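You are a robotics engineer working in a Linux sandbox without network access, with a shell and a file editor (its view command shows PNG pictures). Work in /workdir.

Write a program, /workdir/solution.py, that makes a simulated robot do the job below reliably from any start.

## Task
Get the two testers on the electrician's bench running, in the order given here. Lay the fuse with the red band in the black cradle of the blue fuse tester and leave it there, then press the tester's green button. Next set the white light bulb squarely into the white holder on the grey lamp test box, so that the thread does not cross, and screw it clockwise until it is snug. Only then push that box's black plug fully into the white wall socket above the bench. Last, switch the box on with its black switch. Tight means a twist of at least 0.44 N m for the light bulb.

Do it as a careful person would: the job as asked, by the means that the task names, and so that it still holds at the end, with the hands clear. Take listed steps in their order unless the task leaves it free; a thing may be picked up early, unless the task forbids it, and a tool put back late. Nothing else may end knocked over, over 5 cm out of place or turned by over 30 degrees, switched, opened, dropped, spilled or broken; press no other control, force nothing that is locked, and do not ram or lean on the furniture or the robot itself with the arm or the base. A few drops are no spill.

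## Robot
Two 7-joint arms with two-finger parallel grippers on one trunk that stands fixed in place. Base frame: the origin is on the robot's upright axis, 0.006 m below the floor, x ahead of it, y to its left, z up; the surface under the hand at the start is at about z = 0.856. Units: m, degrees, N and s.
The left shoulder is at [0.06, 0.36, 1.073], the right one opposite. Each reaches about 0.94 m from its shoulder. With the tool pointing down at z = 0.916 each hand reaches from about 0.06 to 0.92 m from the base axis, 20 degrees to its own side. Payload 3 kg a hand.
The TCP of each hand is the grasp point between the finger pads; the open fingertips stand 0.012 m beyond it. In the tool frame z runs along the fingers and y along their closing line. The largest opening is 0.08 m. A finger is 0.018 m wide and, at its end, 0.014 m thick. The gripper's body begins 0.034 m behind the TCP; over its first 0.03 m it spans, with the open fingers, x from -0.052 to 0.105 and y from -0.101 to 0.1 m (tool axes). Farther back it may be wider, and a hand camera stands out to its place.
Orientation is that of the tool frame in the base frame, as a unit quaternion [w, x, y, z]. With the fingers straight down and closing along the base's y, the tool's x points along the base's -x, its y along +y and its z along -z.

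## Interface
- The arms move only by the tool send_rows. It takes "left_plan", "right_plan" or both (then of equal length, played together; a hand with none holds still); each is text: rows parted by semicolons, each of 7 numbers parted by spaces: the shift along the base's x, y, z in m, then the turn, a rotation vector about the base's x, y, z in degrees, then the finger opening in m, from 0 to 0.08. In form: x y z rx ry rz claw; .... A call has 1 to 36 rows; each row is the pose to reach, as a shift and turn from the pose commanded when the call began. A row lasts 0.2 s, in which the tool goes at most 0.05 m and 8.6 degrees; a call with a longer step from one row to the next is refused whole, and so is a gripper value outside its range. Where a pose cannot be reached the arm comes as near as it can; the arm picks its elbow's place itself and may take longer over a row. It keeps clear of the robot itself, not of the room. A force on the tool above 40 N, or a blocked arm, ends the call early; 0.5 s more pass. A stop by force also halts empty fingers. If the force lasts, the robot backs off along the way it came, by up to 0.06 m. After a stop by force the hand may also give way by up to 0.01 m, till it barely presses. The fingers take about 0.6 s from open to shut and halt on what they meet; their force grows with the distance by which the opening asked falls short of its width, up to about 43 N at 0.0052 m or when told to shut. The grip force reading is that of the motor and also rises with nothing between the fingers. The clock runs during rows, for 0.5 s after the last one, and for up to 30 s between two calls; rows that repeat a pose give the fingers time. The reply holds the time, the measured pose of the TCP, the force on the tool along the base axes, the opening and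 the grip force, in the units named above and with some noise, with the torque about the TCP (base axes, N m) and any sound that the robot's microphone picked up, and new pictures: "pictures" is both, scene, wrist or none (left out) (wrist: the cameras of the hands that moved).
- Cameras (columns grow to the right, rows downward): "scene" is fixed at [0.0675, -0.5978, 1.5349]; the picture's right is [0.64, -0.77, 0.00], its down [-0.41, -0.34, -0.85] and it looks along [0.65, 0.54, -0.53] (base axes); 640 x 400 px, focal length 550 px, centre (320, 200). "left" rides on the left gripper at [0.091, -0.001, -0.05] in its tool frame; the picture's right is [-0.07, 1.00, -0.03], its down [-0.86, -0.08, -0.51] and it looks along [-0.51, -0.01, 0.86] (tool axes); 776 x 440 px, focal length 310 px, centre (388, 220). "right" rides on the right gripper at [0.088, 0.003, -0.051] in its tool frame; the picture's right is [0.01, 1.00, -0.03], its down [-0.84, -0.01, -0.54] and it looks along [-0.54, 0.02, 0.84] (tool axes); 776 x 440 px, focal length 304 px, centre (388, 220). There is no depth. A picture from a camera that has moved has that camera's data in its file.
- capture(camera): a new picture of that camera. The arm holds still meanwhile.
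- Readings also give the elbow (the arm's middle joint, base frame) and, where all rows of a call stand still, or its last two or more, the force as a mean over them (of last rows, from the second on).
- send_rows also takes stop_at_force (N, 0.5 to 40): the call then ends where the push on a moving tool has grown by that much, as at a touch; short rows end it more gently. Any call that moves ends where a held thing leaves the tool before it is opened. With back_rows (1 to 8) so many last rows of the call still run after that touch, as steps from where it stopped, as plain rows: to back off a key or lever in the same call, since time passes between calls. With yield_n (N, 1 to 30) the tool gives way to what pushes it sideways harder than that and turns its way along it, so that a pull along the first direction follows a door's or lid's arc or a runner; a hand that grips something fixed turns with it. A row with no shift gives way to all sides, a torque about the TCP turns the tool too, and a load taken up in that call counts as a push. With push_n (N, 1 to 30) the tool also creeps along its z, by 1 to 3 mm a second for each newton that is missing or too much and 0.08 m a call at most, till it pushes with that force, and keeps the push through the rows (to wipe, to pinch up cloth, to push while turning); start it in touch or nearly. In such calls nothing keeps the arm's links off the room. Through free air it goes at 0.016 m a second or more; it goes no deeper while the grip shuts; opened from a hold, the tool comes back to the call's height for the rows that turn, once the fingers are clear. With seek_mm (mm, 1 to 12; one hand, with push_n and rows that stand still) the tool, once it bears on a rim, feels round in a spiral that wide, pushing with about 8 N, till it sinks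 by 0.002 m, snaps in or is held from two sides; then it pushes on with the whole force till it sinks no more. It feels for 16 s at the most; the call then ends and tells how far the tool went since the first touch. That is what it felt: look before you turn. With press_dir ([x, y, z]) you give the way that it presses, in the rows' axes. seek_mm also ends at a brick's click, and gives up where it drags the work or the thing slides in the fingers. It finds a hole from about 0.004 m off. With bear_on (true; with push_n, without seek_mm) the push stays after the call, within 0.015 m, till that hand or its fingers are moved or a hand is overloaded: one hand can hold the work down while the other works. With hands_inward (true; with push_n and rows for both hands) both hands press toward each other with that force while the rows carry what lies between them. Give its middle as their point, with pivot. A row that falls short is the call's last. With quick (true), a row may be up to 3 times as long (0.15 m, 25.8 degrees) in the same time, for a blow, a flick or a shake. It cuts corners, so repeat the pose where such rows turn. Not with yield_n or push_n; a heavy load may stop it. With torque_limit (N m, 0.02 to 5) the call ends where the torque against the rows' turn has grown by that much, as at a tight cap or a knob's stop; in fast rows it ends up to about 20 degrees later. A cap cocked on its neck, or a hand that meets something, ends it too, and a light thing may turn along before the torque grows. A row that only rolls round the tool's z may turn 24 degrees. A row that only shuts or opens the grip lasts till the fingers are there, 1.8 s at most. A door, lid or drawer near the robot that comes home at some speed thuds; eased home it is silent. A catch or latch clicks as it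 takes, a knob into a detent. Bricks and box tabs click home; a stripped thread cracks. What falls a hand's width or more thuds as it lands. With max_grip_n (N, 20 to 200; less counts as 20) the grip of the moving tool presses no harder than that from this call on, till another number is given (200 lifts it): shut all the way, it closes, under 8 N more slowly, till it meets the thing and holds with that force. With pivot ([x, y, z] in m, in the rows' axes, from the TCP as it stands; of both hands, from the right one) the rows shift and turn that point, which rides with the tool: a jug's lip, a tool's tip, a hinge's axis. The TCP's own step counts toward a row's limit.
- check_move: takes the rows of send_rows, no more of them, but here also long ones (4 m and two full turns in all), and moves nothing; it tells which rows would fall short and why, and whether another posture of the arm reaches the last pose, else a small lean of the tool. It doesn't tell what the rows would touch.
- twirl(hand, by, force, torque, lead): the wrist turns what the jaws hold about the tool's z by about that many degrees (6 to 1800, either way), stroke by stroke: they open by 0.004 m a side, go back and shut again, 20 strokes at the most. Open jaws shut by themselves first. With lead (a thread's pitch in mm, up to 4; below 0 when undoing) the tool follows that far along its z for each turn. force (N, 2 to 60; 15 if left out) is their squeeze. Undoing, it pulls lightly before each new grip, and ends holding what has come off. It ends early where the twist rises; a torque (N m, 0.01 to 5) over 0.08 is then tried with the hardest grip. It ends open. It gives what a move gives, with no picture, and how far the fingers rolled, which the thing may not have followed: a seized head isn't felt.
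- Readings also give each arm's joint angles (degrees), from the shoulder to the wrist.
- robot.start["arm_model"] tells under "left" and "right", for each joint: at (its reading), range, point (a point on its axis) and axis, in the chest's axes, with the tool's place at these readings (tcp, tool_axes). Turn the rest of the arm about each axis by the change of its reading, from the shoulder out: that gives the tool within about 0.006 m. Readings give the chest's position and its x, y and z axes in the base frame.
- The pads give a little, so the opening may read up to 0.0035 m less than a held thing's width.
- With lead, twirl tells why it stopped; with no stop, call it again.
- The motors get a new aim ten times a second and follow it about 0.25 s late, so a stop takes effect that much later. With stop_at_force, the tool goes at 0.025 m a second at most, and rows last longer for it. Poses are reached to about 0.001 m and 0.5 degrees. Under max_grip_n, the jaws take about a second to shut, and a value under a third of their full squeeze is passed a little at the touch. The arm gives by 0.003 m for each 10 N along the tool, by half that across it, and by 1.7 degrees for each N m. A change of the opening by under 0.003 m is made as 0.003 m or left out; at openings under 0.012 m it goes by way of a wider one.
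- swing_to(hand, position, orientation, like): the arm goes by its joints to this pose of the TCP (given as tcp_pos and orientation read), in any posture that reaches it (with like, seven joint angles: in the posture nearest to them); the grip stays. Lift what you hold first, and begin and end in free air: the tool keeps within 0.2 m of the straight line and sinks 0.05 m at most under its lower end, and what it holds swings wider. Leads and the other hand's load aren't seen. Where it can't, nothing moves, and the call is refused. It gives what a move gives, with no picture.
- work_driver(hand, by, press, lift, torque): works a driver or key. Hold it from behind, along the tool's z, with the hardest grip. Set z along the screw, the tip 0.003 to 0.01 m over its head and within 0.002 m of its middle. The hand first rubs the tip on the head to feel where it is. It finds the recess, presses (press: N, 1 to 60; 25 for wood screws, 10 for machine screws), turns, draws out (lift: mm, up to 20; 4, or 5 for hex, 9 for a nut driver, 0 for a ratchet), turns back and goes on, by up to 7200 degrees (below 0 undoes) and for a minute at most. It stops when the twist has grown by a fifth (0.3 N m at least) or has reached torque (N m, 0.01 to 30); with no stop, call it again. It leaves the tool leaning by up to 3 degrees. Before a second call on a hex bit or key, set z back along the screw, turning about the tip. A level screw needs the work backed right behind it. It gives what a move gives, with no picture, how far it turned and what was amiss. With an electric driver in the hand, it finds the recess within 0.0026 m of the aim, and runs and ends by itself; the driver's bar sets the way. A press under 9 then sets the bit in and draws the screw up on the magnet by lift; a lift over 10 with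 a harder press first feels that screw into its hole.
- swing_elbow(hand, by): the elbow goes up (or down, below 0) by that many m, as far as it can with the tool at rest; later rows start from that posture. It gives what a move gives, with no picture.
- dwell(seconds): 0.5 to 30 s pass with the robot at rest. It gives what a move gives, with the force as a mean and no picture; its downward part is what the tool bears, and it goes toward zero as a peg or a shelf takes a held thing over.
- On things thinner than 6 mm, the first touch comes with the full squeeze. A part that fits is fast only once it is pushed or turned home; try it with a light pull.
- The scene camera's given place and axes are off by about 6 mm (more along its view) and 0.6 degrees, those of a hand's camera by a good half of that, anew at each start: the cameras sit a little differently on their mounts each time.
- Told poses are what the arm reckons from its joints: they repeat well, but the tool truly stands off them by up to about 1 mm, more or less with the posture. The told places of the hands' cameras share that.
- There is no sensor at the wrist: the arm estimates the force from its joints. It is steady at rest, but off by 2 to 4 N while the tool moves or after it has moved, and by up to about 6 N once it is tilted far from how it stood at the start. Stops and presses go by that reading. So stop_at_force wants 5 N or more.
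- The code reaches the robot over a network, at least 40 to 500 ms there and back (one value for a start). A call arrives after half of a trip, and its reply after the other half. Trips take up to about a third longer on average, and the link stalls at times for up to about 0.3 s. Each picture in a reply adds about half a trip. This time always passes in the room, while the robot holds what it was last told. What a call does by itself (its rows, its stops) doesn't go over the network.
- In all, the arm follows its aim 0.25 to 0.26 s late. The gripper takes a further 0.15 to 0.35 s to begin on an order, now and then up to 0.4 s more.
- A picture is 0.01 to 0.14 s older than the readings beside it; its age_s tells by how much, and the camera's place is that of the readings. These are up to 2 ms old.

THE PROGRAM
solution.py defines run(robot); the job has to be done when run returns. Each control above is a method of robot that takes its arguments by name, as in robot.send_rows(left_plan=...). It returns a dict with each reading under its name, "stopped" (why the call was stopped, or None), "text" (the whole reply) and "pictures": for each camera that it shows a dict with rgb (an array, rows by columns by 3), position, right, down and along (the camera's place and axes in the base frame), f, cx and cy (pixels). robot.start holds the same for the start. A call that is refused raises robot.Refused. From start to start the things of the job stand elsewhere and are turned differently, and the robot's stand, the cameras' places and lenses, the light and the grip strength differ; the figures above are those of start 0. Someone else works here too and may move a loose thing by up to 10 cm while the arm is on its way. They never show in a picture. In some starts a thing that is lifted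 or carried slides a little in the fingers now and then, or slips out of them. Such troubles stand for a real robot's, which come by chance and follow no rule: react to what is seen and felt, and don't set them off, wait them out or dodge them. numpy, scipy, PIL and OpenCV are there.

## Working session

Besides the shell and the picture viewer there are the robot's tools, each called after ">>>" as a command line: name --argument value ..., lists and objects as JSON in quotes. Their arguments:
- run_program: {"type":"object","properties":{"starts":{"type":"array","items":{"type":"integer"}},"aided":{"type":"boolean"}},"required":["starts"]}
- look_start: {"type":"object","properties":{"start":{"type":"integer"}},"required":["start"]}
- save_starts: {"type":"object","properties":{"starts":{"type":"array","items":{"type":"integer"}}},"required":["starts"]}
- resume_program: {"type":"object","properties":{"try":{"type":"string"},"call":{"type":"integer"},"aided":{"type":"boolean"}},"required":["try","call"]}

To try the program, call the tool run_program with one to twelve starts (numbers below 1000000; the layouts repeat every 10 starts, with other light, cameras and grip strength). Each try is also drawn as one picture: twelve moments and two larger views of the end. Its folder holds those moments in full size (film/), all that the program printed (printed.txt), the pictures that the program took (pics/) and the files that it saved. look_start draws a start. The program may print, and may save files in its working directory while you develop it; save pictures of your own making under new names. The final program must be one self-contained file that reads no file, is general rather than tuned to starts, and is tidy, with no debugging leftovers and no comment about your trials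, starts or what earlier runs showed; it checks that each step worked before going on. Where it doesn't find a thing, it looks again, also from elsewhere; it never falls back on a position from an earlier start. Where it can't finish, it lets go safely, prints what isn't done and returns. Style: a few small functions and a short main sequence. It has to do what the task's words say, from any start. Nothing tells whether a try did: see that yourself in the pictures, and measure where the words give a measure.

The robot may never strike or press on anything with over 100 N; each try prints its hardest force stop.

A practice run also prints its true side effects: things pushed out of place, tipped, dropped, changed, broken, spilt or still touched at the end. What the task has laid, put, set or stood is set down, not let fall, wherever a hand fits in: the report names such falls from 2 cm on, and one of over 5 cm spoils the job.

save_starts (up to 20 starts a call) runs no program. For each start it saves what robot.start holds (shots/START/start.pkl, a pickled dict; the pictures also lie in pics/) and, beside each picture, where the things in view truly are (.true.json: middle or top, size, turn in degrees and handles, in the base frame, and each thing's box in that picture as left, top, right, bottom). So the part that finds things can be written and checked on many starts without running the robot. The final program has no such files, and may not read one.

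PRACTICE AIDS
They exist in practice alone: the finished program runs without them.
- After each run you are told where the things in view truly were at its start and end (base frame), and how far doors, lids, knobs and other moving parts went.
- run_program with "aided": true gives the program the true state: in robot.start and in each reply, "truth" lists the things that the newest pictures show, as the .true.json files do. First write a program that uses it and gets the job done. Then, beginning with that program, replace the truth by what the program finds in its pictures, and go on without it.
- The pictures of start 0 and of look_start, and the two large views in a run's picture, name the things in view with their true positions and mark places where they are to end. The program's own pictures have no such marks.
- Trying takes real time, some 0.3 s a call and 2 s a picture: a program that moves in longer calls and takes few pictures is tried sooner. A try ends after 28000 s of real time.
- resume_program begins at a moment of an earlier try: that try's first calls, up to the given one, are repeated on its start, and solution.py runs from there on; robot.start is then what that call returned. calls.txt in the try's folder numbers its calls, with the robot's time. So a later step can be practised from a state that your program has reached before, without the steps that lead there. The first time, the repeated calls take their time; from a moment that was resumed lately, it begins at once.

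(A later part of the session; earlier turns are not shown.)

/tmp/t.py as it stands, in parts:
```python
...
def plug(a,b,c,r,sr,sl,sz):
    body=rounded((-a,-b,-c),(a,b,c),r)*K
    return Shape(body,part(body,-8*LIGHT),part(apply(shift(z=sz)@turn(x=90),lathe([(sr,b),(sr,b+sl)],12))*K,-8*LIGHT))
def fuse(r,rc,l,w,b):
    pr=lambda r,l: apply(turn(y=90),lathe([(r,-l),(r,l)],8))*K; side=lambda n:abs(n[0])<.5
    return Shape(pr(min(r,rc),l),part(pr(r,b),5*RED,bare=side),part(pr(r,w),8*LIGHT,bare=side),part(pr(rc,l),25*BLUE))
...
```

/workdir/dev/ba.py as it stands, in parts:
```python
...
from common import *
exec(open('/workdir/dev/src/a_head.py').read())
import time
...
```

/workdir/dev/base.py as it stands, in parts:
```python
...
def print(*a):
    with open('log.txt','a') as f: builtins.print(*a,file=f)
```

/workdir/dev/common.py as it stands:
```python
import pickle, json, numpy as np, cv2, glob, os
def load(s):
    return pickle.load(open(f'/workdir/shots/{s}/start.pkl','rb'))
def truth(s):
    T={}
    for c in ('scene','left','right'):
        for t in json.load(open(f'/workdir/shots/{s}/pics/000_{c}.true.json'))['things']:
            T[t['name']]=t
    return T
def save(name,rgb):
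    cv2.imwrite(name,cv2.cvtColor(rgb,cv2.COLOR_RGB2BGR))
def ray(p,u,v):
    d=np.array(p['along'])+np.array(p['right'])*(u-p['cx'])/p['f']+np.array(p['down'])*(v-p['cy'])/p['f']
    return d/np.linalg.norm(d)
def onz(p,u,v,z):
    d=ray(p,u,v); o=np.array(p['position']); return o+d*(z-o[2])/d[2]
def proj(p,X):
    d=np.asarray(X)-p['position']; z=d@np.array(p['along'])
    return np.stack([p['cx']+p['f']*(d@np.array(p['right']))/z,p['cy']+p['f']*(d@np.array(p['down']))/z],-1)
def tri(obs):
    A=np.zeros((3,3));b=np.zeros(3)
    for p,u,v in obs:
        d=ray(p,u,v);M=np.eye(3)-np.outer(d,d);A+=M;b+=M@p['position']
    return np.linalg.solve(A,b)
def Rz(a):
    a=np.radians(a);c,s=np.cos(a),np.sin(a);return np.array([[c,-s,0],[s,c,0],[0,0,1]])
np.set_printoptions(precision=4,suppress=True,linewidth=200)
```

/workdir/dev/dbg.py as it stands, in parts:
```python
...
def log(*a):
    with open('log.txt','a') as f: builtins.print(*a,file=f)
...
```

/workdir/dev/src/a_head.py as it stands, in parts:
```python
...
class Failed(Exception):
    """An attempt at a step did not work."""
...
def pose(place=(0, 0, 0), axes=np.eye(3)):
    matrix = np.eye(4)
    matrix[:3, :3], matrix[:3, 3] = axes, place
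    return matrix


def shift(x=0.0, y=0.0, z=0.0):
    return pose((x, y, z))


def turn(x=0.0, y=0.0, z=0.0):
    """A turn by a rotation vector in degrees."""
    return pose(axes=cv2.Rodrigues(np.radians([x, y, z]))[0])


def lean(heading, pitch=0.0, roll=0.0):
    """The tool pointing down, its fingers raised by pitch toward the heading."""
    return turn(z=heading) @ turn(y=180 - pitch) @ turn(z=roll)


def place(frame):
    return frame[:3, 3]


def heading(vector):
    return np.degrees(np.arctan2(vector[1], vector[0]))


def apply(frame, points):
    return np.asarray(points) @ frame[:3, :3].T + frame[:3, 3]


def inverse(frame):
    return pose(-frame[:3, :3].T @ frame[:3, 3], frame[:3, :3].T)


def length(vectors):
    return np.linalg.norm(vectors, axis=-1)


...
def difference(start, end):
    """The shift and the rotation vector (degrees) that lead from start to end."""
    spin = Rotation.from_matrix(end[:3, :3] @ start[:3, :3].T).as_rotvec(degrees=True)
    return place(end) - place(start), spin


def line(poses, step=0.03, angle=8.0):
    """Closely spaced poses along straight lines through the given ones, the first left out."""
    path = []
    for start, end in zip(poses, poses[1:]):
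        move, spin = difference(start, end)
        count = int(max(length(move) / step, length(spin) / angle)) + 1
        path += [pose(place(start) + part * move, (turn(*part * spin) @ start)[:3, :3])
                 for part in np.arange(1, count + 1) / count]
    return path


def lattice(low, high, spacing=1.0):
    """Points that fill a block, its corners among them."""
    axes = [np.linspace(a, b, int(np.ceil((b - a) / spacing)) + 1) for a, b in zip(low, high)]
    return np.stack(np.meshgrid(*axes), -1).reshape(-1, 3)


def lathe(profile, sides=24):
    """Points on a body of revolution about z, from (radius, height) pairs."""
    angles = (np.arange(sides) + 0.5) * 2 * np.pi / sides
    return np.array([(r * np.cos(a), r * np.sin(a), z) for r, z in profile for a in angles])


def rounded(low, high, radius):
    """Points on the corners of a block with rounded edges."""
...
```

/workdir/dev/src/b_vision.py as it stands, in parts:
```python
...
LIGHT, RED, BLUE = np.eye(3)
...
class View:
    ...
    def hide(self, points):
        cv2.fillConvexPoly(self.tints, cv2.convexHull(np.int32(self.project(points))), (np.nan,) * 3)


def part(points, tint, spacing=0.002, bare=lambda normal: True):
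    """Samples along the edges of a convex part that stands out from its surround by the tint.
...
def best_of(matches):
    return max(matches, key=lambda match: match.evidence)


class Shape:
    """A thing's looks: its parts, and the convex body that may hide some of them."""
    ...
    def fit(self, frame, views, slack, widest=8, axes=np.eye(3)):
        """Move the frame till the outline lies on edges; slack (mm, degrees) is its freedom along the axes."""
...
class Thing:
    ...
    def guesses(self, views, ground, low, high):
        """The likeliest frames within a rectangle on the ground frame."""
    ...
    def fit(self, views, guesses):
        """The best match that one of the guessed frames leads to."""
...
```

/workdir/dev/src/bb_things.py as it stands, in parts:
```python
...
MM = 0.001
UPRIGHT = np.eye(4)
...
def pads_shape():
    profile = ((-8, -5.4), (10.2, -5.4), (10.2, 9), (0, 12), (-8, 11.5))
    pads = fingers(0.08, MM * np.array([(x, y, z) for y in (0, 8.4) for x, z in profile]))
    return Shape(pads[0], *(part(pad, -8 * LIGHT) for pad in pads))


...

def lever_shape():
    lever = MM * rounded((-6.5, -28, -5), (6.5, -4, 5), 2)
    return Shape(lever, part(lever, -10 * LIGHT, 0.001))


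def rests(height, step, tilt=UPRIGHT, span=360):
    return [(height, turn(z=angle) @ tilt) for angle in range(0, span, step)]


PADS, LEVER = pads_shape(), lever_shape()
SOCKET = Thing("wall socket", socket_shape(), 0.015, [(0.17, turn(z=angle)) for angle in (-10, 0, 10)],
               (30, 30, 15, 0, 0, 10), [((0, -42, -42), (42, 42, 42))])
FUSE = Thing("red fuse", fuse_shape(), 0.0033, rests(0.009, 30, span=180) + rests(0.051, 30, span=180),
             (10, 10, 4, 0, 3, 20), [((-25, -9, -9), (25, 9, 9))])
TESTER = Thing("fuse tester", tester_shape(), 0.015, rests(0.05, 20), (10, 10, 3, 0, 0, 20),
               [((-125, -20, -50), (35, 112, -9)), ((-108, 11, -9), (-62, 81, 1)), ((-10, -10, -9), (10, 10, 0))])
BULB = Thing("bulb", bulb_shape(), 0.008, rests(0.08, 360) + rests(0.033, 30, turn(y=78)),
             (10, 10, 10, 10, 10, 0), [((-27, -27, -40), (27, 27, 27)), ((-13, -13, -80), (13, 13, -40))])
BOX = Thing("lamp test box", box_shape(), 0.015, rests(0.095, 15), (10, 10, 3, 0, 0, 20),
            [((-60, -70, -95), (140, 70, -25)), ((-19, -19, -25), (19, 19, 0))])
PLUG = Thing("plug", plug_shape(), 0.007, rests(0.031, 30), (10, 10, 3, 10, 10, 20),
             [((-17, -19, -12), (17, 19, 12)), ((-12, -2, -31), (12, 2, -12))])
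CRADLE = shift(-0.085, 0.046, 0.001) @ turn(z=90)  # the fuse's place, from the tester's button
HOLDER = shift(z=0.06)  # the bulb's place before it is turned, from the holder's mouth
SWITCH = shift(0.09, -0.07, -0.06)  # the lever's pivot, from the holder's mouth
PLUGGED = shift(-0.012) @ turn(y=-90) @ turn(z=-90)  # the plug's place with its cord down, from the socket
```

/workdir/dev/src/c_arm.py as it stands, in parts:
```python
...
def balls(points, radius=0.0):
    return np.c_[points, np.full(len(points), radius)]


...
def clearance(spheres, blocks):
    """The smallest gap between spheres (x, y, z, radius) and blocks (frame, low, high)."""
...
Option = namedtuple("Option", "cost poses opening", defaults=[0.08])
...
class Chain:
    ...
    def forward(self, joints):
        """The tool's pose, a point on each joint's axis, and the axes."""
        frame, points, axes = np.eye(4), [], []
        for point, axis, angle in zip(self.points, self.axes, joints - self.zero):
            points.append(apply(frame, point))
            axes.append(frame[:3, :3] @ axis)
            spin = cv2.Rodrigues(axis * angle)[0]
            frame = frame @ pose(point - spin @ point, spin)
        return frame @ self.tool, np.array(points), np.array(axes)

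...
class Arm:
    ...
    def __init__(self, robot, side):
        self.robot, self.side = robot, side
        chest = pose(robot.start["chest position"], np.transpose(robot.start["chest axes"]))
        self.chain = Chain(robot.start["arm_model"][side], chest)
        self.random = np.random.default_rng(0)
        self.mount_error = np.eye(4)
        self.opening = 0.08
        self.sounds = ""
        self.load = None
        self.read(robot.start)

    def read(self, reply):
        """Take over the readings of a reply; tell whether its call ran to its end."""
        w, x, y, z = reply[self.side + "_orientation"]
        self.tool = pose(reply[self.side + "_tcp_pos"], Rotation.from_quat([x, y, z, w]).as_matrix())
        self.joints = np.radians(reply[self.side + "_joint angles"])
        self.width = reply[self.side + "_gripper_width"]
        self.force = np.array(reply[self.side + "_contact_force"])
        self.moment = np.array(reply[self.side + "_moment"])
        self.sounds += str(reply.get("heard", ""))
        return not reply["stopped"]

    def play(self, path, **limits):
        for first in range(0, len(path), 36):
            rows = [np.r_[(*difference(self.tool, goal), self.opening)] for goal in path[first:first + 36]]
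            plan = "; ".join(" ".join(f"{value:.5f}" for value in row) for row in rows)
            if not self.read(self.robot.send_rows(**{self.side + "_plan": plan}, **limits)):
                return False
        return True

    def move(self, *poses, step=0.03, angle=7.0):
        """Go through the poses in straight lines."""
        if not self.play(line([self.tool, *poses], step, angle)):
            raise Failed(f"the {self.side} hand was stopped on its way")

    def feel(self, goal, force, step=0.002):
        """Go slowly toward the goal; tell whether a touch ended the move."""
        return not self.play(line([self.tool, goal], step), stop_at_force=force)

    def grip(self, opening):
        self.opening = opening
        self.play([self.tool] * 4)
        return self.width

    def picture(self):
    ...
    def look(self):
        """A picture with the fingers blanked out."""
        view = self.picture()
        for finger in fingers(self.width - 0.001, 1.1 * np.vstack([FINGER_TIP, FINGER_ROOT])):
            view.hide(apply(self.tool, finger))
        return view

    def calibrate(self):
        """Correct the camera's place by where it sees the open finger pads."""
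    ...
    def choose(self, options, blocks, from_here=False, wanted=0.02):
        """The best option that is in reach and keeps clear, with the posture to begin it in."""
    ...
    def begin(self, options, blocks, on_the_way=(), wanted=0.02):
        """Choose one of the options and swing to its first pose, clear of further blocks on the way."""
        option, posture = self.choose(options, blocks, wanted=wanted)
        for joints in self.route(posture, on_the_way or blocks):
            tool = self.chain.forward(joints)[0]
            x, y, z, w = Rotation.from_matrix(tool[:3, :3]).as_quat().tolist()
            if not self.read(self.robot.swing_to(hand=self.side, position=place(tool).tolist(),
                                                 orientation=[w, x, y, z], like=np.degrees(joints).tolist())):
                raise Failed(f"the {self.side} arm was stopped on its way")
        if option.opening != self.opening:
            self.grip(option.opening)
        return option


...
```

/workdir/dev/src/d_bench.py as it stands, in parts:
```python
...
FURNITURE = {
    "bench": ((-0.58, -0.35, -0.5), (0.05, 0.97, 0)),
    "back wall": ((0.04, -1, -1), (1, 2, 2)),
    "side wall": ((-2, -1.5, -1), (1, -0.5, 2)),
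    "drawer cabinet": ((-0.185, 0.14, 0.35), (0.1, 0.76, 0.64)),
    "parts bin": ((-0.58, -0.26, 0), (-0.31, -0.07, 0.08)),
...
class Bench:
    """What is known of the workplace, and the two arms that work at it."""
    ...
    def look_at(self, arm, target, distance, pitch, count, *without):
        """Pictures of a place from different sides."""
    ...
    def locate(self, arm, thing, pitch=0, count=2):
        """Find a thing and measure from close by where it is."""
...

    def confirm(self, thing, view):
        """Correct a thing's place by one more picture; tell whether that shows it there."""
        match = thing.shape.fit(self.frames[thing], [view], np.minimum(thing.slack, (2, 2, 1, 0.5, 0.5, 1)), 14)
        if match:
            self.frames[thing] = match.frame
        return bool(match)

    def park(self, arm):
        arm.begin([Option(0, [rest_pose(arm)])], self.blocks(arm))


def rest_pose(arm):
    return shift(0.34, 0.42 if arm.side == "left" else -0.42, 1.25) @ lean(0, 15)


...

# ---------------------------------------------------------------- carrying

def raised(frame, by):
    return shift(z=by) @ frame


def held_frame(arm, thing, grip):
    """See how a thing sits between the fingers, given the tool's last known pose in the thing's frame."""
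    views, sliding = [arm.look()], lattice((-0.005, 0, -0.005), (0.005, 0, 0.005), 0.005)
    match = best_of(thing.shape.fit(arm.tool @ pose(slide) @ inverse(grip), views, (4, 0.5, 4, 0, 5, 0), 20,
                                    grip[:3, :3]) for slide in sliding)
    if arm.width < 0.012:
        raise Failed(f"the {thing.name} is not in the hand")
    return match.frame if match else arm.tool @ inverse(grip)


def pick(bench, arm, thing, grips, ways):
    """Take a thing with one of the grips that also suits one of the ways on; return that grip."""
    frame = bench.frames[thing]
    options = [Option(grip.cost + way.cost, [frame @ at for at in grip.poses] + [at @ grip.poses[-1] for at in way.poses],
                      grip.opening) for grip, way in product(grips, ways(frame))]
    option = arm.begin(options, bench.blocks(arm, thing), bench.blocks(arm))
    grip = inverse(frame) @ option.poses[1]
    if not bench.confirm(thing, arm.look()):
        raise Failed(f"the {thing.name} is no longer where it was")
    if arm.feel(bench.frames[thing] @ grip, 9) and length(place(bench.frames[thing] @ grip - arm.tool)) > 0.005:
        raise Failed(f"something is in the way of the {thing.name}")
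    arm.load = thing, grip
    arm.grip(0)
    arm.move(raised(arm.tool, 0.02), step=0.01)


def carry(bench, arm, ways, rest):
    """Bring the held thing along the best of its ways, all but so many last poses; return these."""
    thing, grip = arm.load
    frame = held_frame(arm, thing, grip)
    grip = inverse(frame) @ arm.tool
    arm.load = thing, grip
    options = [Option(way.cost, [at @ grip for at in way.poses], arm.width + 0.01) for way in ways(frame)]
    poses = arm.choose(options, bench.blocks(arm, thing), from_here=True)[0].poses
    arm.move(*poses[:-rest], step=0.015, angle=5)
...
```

```bash
cd /workdir && cp -r dev/src dev/src_017 && python3 - <<'E'
import re
def sub(f,a,b):
    p='/workdir/dev/src/'+f; s=open(p).read(); assert s.count(a)==1,(f,a,s.count(a)); open(p,'w').write(s.replace(a,b))
sub('a_head.py','def line(poses, step=0.03, angle=8.0):','def line(poses, step=0.03, degrees=8.0):')
sub('a_head.py','length(spin) / angle))','length(spin) / degrees))')
sub('bb_things.py','turn(z=angle) @ tilt) for angle in range(0, span, step)]','turn(z=yaw) @ tilt) for yaw in range(0, span, step)]')
sub('bb_things.py','turn(z=angle)) for angle in (-10, 0, 10)]','turn(z=yaw)) for yaw in (-10, 0, 10)]')
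sub('bb_things.py','''def lever_shape():
    lever = MM * rounded((-6.5, -28, -5), (6.5, -4, 5), 2)
    return Shape(lever, part(lever, -10 * LIGHT, 0.001))


''','')
sub('bb_things.py','PADS, LEVER = pads_shape(), lever_shape()','PADS = pads_shape()')
sub('c_arm.py','''for point, axis, angle in zip''','''for point, axis, change in zip''')
sub('c_arm.py','cv2.Rodrigues(axis * angle)','cv2.Rodrigues(axis * change)')
sub('c_arm.py','''        self.read(robot.start)

    def read(self, reply):
        """Take over the readings of a reply; tell whether its call ran to its end."""''','''        self.read(robot.start, UPRIGHT)

    def read(self, reply, aim):
        """Take over the readings after a move to an aim; tell whether it ran to its end."""''')
sub('c_arm.py','''        self.force = np.array(reply[self.side + "_contact_force"])
        self.moment = np.array(reply[self.side + "_moment"])
''','''        move, spin = difference(self.tool, aim)
        self.aim = self.tool if reply["stopped"] or length(move) > 0.01 or length(spin) > 4 else aim
''')
sub('c_arm.py','''            rows = [np.r_[(*difference(self.tool, goal), self.opening)] for goal in path[first:first + 36]]
''','''            goals = path[first:first + 36]
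            rows = [np.r_[(*difference(self.aim, goal), self.opening)] for goal in goals]
''')
sub('c_arm.py','''plan}, **limits)):''','''plan}, **limits), goals[-1]):''')
sub('c_arm.py','''step=0.03, angle=7.0):''','''step=0.03, degrees=7.0):''')
sub('c_arm.py','''line([self.tool, *poses], step, angle)''','''line([self.aim, *poses], step, degrees)''')
sub('c_arm.py','''line([self.tool, goal], step)''','''line([self.aim, goal], step)''')
sub('c_arm.py','''        self.play([self.tool] * 4)
        return self.width
''','''        self.play([self.aim] * 4)
''')
sub('c_arm.py','''like=np.degrees(joints).tolist())):''','''like=np.degrees(joints).tolist()), tool):''')
p='/workdir/dev/src/d_bench.py'; s=open(p).read(); i=s.index('# ---------------------------------------------------------------- carrying')
s=s[:i]+'''# ---------------------------------------------------------------- carrying

def raised(frame, by):
    return shift(z=by) @ frame


def dearer(options, by):
    return [option._replace(cost=option.cost + by) for option in options]


def grips_from(frame, headings, pitches, opening, back=0.05):
    """Ways to bring the fingers round a frame's origin."""
    return [Option(abs(pitch) / 40, [frame @ lean(side, pitch) @ shift(z=-back), frame @ lean(side, pitch)], opening)
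            for side, pitch in product(headings, pitches)]


def take_hold(bench, arm, thing, grips, ways):
    """Close the fingers on a thing with one of the grips that also suits one of its ways on."""
    frame = bench.frames[thing]
    options = [Option(grip.cost + way.cost, [*frame @ grip.poses, *way.poses @ grip.poses[-1]], grip.opening)
               for grip, way in product(grips, ways)]
    grip = inverse(frame) @ arm.begin(options, bench.blocks(arm, thing), bench.blocks(arm)).poses[1]
    goal = bench.confirm(thing, arm.look()) @ grip
    if arm.feel(goal, 9) and length(place(goal - arm.tool)) > 0.005:
        raise Failed(f"something is in the way of the {thing.name}")
    arm.grip(0)
    arm.load = thing, grip


def check_load(arm):
    """See how the load sits between the fingers; return its frame and the picture with it blanked out."""
    (thing, grip), view = arm.load, arm.look()
    if arm.width < 0.012:
        raise Failed(f"the {thing.name} is not in the hand")
    match = best_of(thing.shape.fit(arm.tool @ pose(slide) @ inverse(grip), [view], (4, 0.5, 4, 0, 5, 0), 20, grip[:3, :3])
                    for slide in lattice((-0.005, 0, -0.005), (0.005, 0, 0.005), 0.005))
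    frame = match.frame if match else arm.tool @ inverse(grip)
    arm.load = thing, inverse(frame) @ arm.tool
    view.hide(apply(frame, thing.shape.samples[:, :3]))
    return frame, view


def carry(bench, arm, ways, rest):
    """Bring the load along the best of its ways, all but so many last poses; return these."""
    frame = check_load(arm)[0]
    thing, grip = arm.load
    options = [Option(way.cost, way.poses @ grip, arm.width + 0.01) for way in ways(bench, frame)]
    poses = arm.choose(options, bench.blocks(arm, thing), from_here=True)[0].poses
    arm.move(*poses[:-rest], step=0.015, degrees=5)
    return poses[-rest:] @ inverse(grip)


def fetch(bench, arm, thing, grips, ways, rest):
    """Pick a thing up and carry it. Where no grip suits its ways, it is taken so that it can be moved elsewhere."""
    frame = bench.frames[thing]
    take_hold(bench, arm, thing, grips, ways(bench, frame) + dearer(ways_down(bench, arm, thing, frame), 6))
    arm.move(raised(arm.aim, 0.02), step=0.01)
    return carry(bench, arm, ways, rest)


def insert(bench, arm, target, seat, force, short):
    """Push the load along its axis into a seat on the target, trying round it while it stops too short."""
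    seat = inverse(bench.frames[target]) @ seat
    for aside in [(0, 0, 0), *lathe([(0.002, 0)], 6)]:
        view = check_load(arm)[1]
        goal, grip = bench.confirm(target, view) @ seat @ pose(aside), arm.load[1]
        arm.move(goal @ shift(z=0.026) @ grip, step=0.005, degrees=3)
        touched = arm.feel(goal @ shift(z=-0.005 - 0.0004 * force) @ grip, force)
        if touched and (inverse(goal) @ arm.tool @ inverse(grip))[2, 3] < short:
            return
        arm.move(goal @ shift(z=0.028) @ grip, step=0.005)
    raise Failed(f"the {arm.load[0].name} does not go into the {target.name}")


def let_go(bench, arm):
    thing, grip = arm.load
    bench.frames[thing], arm.load = arm.tool @ inverse(grip), None
    withdraw(bench, arm, thing)


def withdraw(bench, arm, *without):
    """Open the fingers a little and draw them back from what they were at."""
    arm.grip(min(0.08, arm.width + 0.016))
    options = [Option(abs(up) * 10 - back * 20, [raised(arm.aim @ shift(z=-back), up)], arm.width)
               for back, up in product((0.07, 0.05, 0.03), (0, 0.02, -0.02))]
    arm.move(*arm.choose(options, bench.blocks(arm, *without), from_here=True, wanted=0.01)[0].poses, step=0.015)


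def stood(frame, spot, more):
    """A frame set upright on a spot and turned by some more degrees."""
    return pose(spot) @ turn(z=heading(frame[:, 0]) + more)


def ways_down(bench, arm, thing, frame):
    """Ways to stand a thing on a free place of the bench."""
    blocks, ways = [block for block in bench.blocks(arm, thing) if block[0] is not bench.ground], []
    blocks += [(bench.ground, *corners) for name, corners in FURNITURE.items() if name != "bench"]
    height = thing.rests[0][0]
    for spot in apply(bench.ground, lattice((-0.27, -0.2, height), (-0.09, 0.8, height), 0.03)):
        gap = clearance(balls([spot - (0, 0, height - 0.01)]), blocks)
        for more in (0, -45, 45) if gap > 0.04 else ():
            end, lift = stood(frame, spot, more), max(0.04, frame[2, 3] - spot[2])
            cost = 10 * length(spot - place(frame)) + abs(more) / 45 + 0.1 / gap
            ways.append(Option(cost, [raised(frame, 0.02), raised(end, lift), raised(end, 0.01)]))
    return sorted(ways, key=lambda way: way.cost)[:12]


def recover(bench):
    """After a mishap, set down what a hand holds and draw the hands back."""
    for arm in (bench.left, bench.right):
        if arm.load and arm.width > 0.012:
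            end, = carry(bench, arm, lambda bench, frame: ways_down(bench, arm, arm.load[0], frame), 1)
            arm.feel(raised(end @ arm.load[1], -0.02), 6)
            let_go(bench, arm)
        arm.load = None
        if clearance(balls([place(arm.tool)]), bench.blocks(arm)) < 0.03:
            withdraw(bench, arm, FUSE, BULB, PLUG)


'''
a=s.index('    def confirm(self'); b=s.index('    def park(self')
s=s[:a]+'''    def confirm(self, thing, view):
        """Correct a thing's frame by one more picture, which has to show it still there."""
        match = thing.shape.fit(self.frames[thing], [view], np.minimum(thing.slack, (2, 2, 1, 0.5, 0.5, 1)), 14)
        if match.support < 0.3:
            raise Failed(f"the {thing.name} is no longer where it was")
        self.frames[thing] = match.frame
        return match.frame

'''+s[b:]
open(p,'w').write(s)
sub('bb_things.py','rests(0.033, 30, turn(y=78))','rests(0.033, 30, turn(x=78))')
E
cat > dev/src/e_steps.py <<'E'
# ---------------------------------------------------------------- the steps

def find_the_bench(bench):
    """Draw both hands back, check their cameras and find the wall socket, from which the room is laid out."""
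    def lookout(arm, y):
        return shift(y=y) @ rest_pose(arm) @ turn(*arm.random.uniform(-1, 1, 3) * (0, 5, 12))

    for arm in (bench.left, bench.right):
        arm.move(lookout(arm, 0))
        arm.calibrate()
    arm, views = bench.right, []
    for y in (0.12, -0.12):
        arm.move(lookout(arm, y))
        views.append(arm.look())
    match = SOCKET.fit(views, SOCKET.guesses(views, shift(z=0.856), (0.6, -1), (1.2, 0.2)))
    if not match:
        raise Failed("the wall socket is nowhere to be seen")
    bench.frames[SOCKET], bench.ground = match.frame, raised(match.frame, -0.17)
    views = bench.look_at(arm, apply(bench.ground, (-0.22, 0.25, 0.1)), 0.35, 0, 2)
    for thing in (BOX, BULB, PLUG):
        match = thing.fit(views, thing.guesses(views, bench.ground, (-0.55, -0.3), (-0.02, 0.92)))
        if match:
            bench.frames[thing] = match.frame
    bench.park(arm)


def ways_to_cradle(bench, fuse):
    cradle = bench.frames[TESTER] @ CRADLE
    return [Option(10 * height, [raised(fuse, cradle[2, 3] + height - fuse[2, 3]),
                                 *(raised(cradle @ turn(z=end), up) for up in (height, 0.026, 0.009))])
            for end, height in product((0, 180), (0.03, 0.09))]


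def lay_the_fuse(bench):
    def in_cradle():
        offset = place(inverse(bench.frames[TESTER] @ CRADLE) @ bench.locate(arm, FUSE))
        return np.all(np.abs(offset) < (0.007, 0.011, 0.006))

    arm, pitches = bench.left, range(-30, 31, 15)
    grips = grips_from(shift(z=0.007), (0, 180), pitches, 0.036)
    grips += dearer(grips_from(shift(z=0.007), (90, 270), pitches, 0.064), 1)
    bench.locate(arm, TESTER)
    if in_cradle():
        return
    above, = fetch(bench, arm, FUSE, grips, ways_to_cradle, 1)
    insert(bench, arm, TESTER, raised(above, -0.009), 6, 0.012)
    arm.move(raised(arm.aim, 0.001))
    let_go(bench, arm)
    if not in_cradle():
        raise Failed("the fuse does not lie in the cradle")


def press_the_button(bench):
    arm = bench.left
    arm.begin(grips_from(raised(bench.frames[TESTER], 0.016), range(-60, 61, 30), [0], 0, 0.03), bench.blocks(arm))
    button = pose(place(bench.confirm(TESTER, arm.look())), arm.aim[:3, :3])
    arm.sounds = ""
    for force in (10, 20, 32):
        if "click" not in arm.sounds:
            arm.feel(raised(button, -0.008), force)
    arm.move(raised(button, 0.07))
    if "click" not in arm.sounds:
        raise Failed("the button does not click")
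    bench.park(arm)


def ways_to_turn(bench, bulb):
    return [Option(60 / stroke, [bulb, bulb @ turn(z=-stroke)]) for stroke in (100, 60, 35)]


def ways_to_holder(bench, bulb):
    seats = [stood(bulb, place(bench.frames[BOX] @ HOLDER), more) for more in range(-150, 181, 30)]
    return [Option(length(difference(bulb, seat)[1]) / 90 + way.cost,
                   [raised(bulb, seat[2, 3] + 0.035 - bulb[2, 3]), raised(seat, 0.035), raised(seat, 0.028), *way.poses])
            for seat in seats for way in ways_to_turn(bench, seat)]


def screw(arm, start, end, most):
    """Turn the bulb in strokes from one pose to another till it resists; return by how many degrees."""
    turned, free = 0, True
    while free and turned < most:
        arm.move(start)
        arm.grip(0)
        free = arm.play(line([start, end], degrees=3), torque_limit=0.7)
        turned += length(difference(start, arm.tool)[1])
        arm.grip(0.074)
    return turned


def fit_the_bulb(bench):
    arm = bench.right
    grips = grips_from(UPRIGHT, range(0, 360, 30), range(0, 71, 10), 0.08, 0.07)
    grips += dearer(grips_from(UPRIGHT, range(0, 360, 30), range(-80, -39, 10), 0.08, 0.07), 1)
    bench.locate(arm, BOX)
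    bulb = bench.locate(arm, BULB, 15)
    if bulb[2, 2] > 0.95:
        bulb = bench.frames[BULB] = pose(place(bulb))
    if length(place(bench.frames[BOX] @ HOLDER - bulb)) < 0.015:
        take_hold(bench, arm, BULB, grips, ways_to_turn(bench, bulb))
        seat, end = carry(bench, arm, ways_to_turn, 2)
    else:
        seat, end = fetch(bench, arm, BULB, grips, ways_to_holder, 2)
        insert(bench, arm, BOX, seat, 6, 0.006)
        bench.screwed = 0
    bench.frames[BULB], arm.load = pose(place(arm.aim @ inverse(arm.load[1]))), None
    start = arm.aim
    end = bench.frames[BULB] @ raised(inverse(seat) @ end, -0.002) @ inverse(bench.frames[BULB]) @ start
    turned = screw(arm, start, end, 720)
    bench.screwed += turned
    if bench.screwed < 120:
        screw(arm, end, start, bench.screwed + 30)
        bench.screwed = 0
        raise Failed("the bulb's thread is crossed")
    withdraw(bench, arm, BULB)
    if turned >= 720:
        raise Failed("the bulb does not get snug")


def ways_to_socket(bench, plug):
    home = bench.frames[SOCKET] @ PLUGGED
    level = raised(home @ shift(z=0.07) @ turn(x=-90), -0.03)
    ways = []
    for height in (0.12, 0.17):
        up = raised(plug, bench.ground[2, 3] + height - plug[2, 3])
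        for stops in ([], [level]):
            ways.append(Option(height, [up, *stops, *(home @ shift(z=out) for out in (0.04, 0.028, 0.005))]))
    return ways


def plug_in(bench):
    def proud():
        return length(place(bench.locate(arm, PLUG, 35) - home))

    arm, pitches = bench.right, range(-50, 51, 10)
    grips = grips_from(shift(z=0.004), (90, 270), pitches, 0.056)
    grips += dearer(grips_from(shift(z=0.004), (40, 140, 220, 320), pitches, 0.068), 3)
    home = bench.locate(arm, SOCKET, 35) @ PLUGGED
    if length(place(bench.locate(arm, PLUG, 10, 3) - home)) > 0.02:
        fetch(bench, arm, PLUG, grips, ways_to_socket, 1)
        insert(bench, arm, SOCKET, home, 36, 0.009)
        let_go(bench, arm)
    if proud() > 0.003:
        raise Failed("the plug is not fully in")


def switch_on(bench):
    arm = bench.right
    pivot = bench.locate(arm, BOX, 20) @ SWITCH
    options = []
    for pitch, roll, twist in product(range(10, 61, 10), (0, 180), (0, -15, 15, -30, 30)):
        pinch = turn(x=25) @ shift(y=-0.025) @ turn(y=twist) @ turn(x=-25) @ lean(90, pitch, roll)
        poses = [pinch @ shift(z=-0.05), *(turn(x=-up) @ pinch for up in range(0, 41, 10))]
        options.append(Option(abs(pitch - 40) / 40 + abs(twist) / 10, pivot @ poses, 0.03))
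    poses = arm.begin(options, bench.blocks(arm)).poses
    arm.feel(poses[1], 8)
    arm.grip(0)
    arm.move(*poses[2:], degrees=4)
    withdraw(bench, arm)
    bulb = bench.frames[BOX] @ HOLDER
    views = bench.look_at(arm, place(bulb), 0.25, 20, 2, BULB)
    if not any(view.glows(place(bulb)) for view in views):
        raise Failed("the bulb does not light")
    bench.park(arm)


def persist(step, bench, attempts=5):
    """Try a step till it works; return what went wrong last if it never does."""
    for _ in range(attempts):
        try:
            return step(bench)
        except bench.mishaps as error:
            trouble = error
        with suppress(*bench.mishaps):
            recover(bench)
    return trouble


def run(robot):
    bench = Bench(robot)
    steps = [find_the_bench, lay_the_fuse, press_the_button, fit_the_bulb, plug_in, switch_on]
    for number, step in enumerate(steps):
        trouble = persist(step, bench)
        if trouble:
            print(f"Not done, as {trouble}:", ", ".join(left.__name__.replace("_", " ") for left in steps[number:]))
            return
E
python3 - <<'E'
import pickle,numpy as np,sys
sys.path.insert(0,'/workdir/dev')
from common import *
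L=pickle.load(open('/workdir/runs/017_start5/log.pkl','rb'))
for i in (29,30,35,36,49,50,52,53):
    p=L[i]; c=np.array(p['truth']['light bulb']['centre'])+(0,0,.03); u,v=proj(p,c).astype(int)
    if 0<=u<776 and 0<=v<440: print(i,p['rgb'][v-4:v+5,u-4:u+5].mean((0,1)),p['rgb'][v-4:v+5,u-4:u+5].std((0,1)),np.median(p['rgb'],axis=(0,1)))
E
```

```text
29 [167.1852 169.2469 151.5062] [4.3151 4.3077 4.2401] [139. 130. 106.]
30 [173.642  172.4938 153.1358] [2.4155 2.9695 2.8964] [147. 139. 113.]
35 [190.1728 192.6173 173.0123] [ 9.5385 10.8589 11.1693] [139. 130. 106.]
36 [159.0741 155.9753 138.8025] [2.8011 3.6951 3.2713] [119. 116.  99.]
49 [194.037  196.2963 176.3951] [ 9.8976 11.4756 11.5787] [144. 134. 109.]
50 [161.8025 158.4074 140.8272] [3.6865 4.5018 3.9528] [119. 117.  99.]
52 [254.6173 254.5926 254.679 ] [0.5998 0.6041 0.5404] [143. 131. 103.]
53 [230.9136 234.9753 230.3951] [0.9963 0.9683 1.0145] [140. 130. 103.]
```

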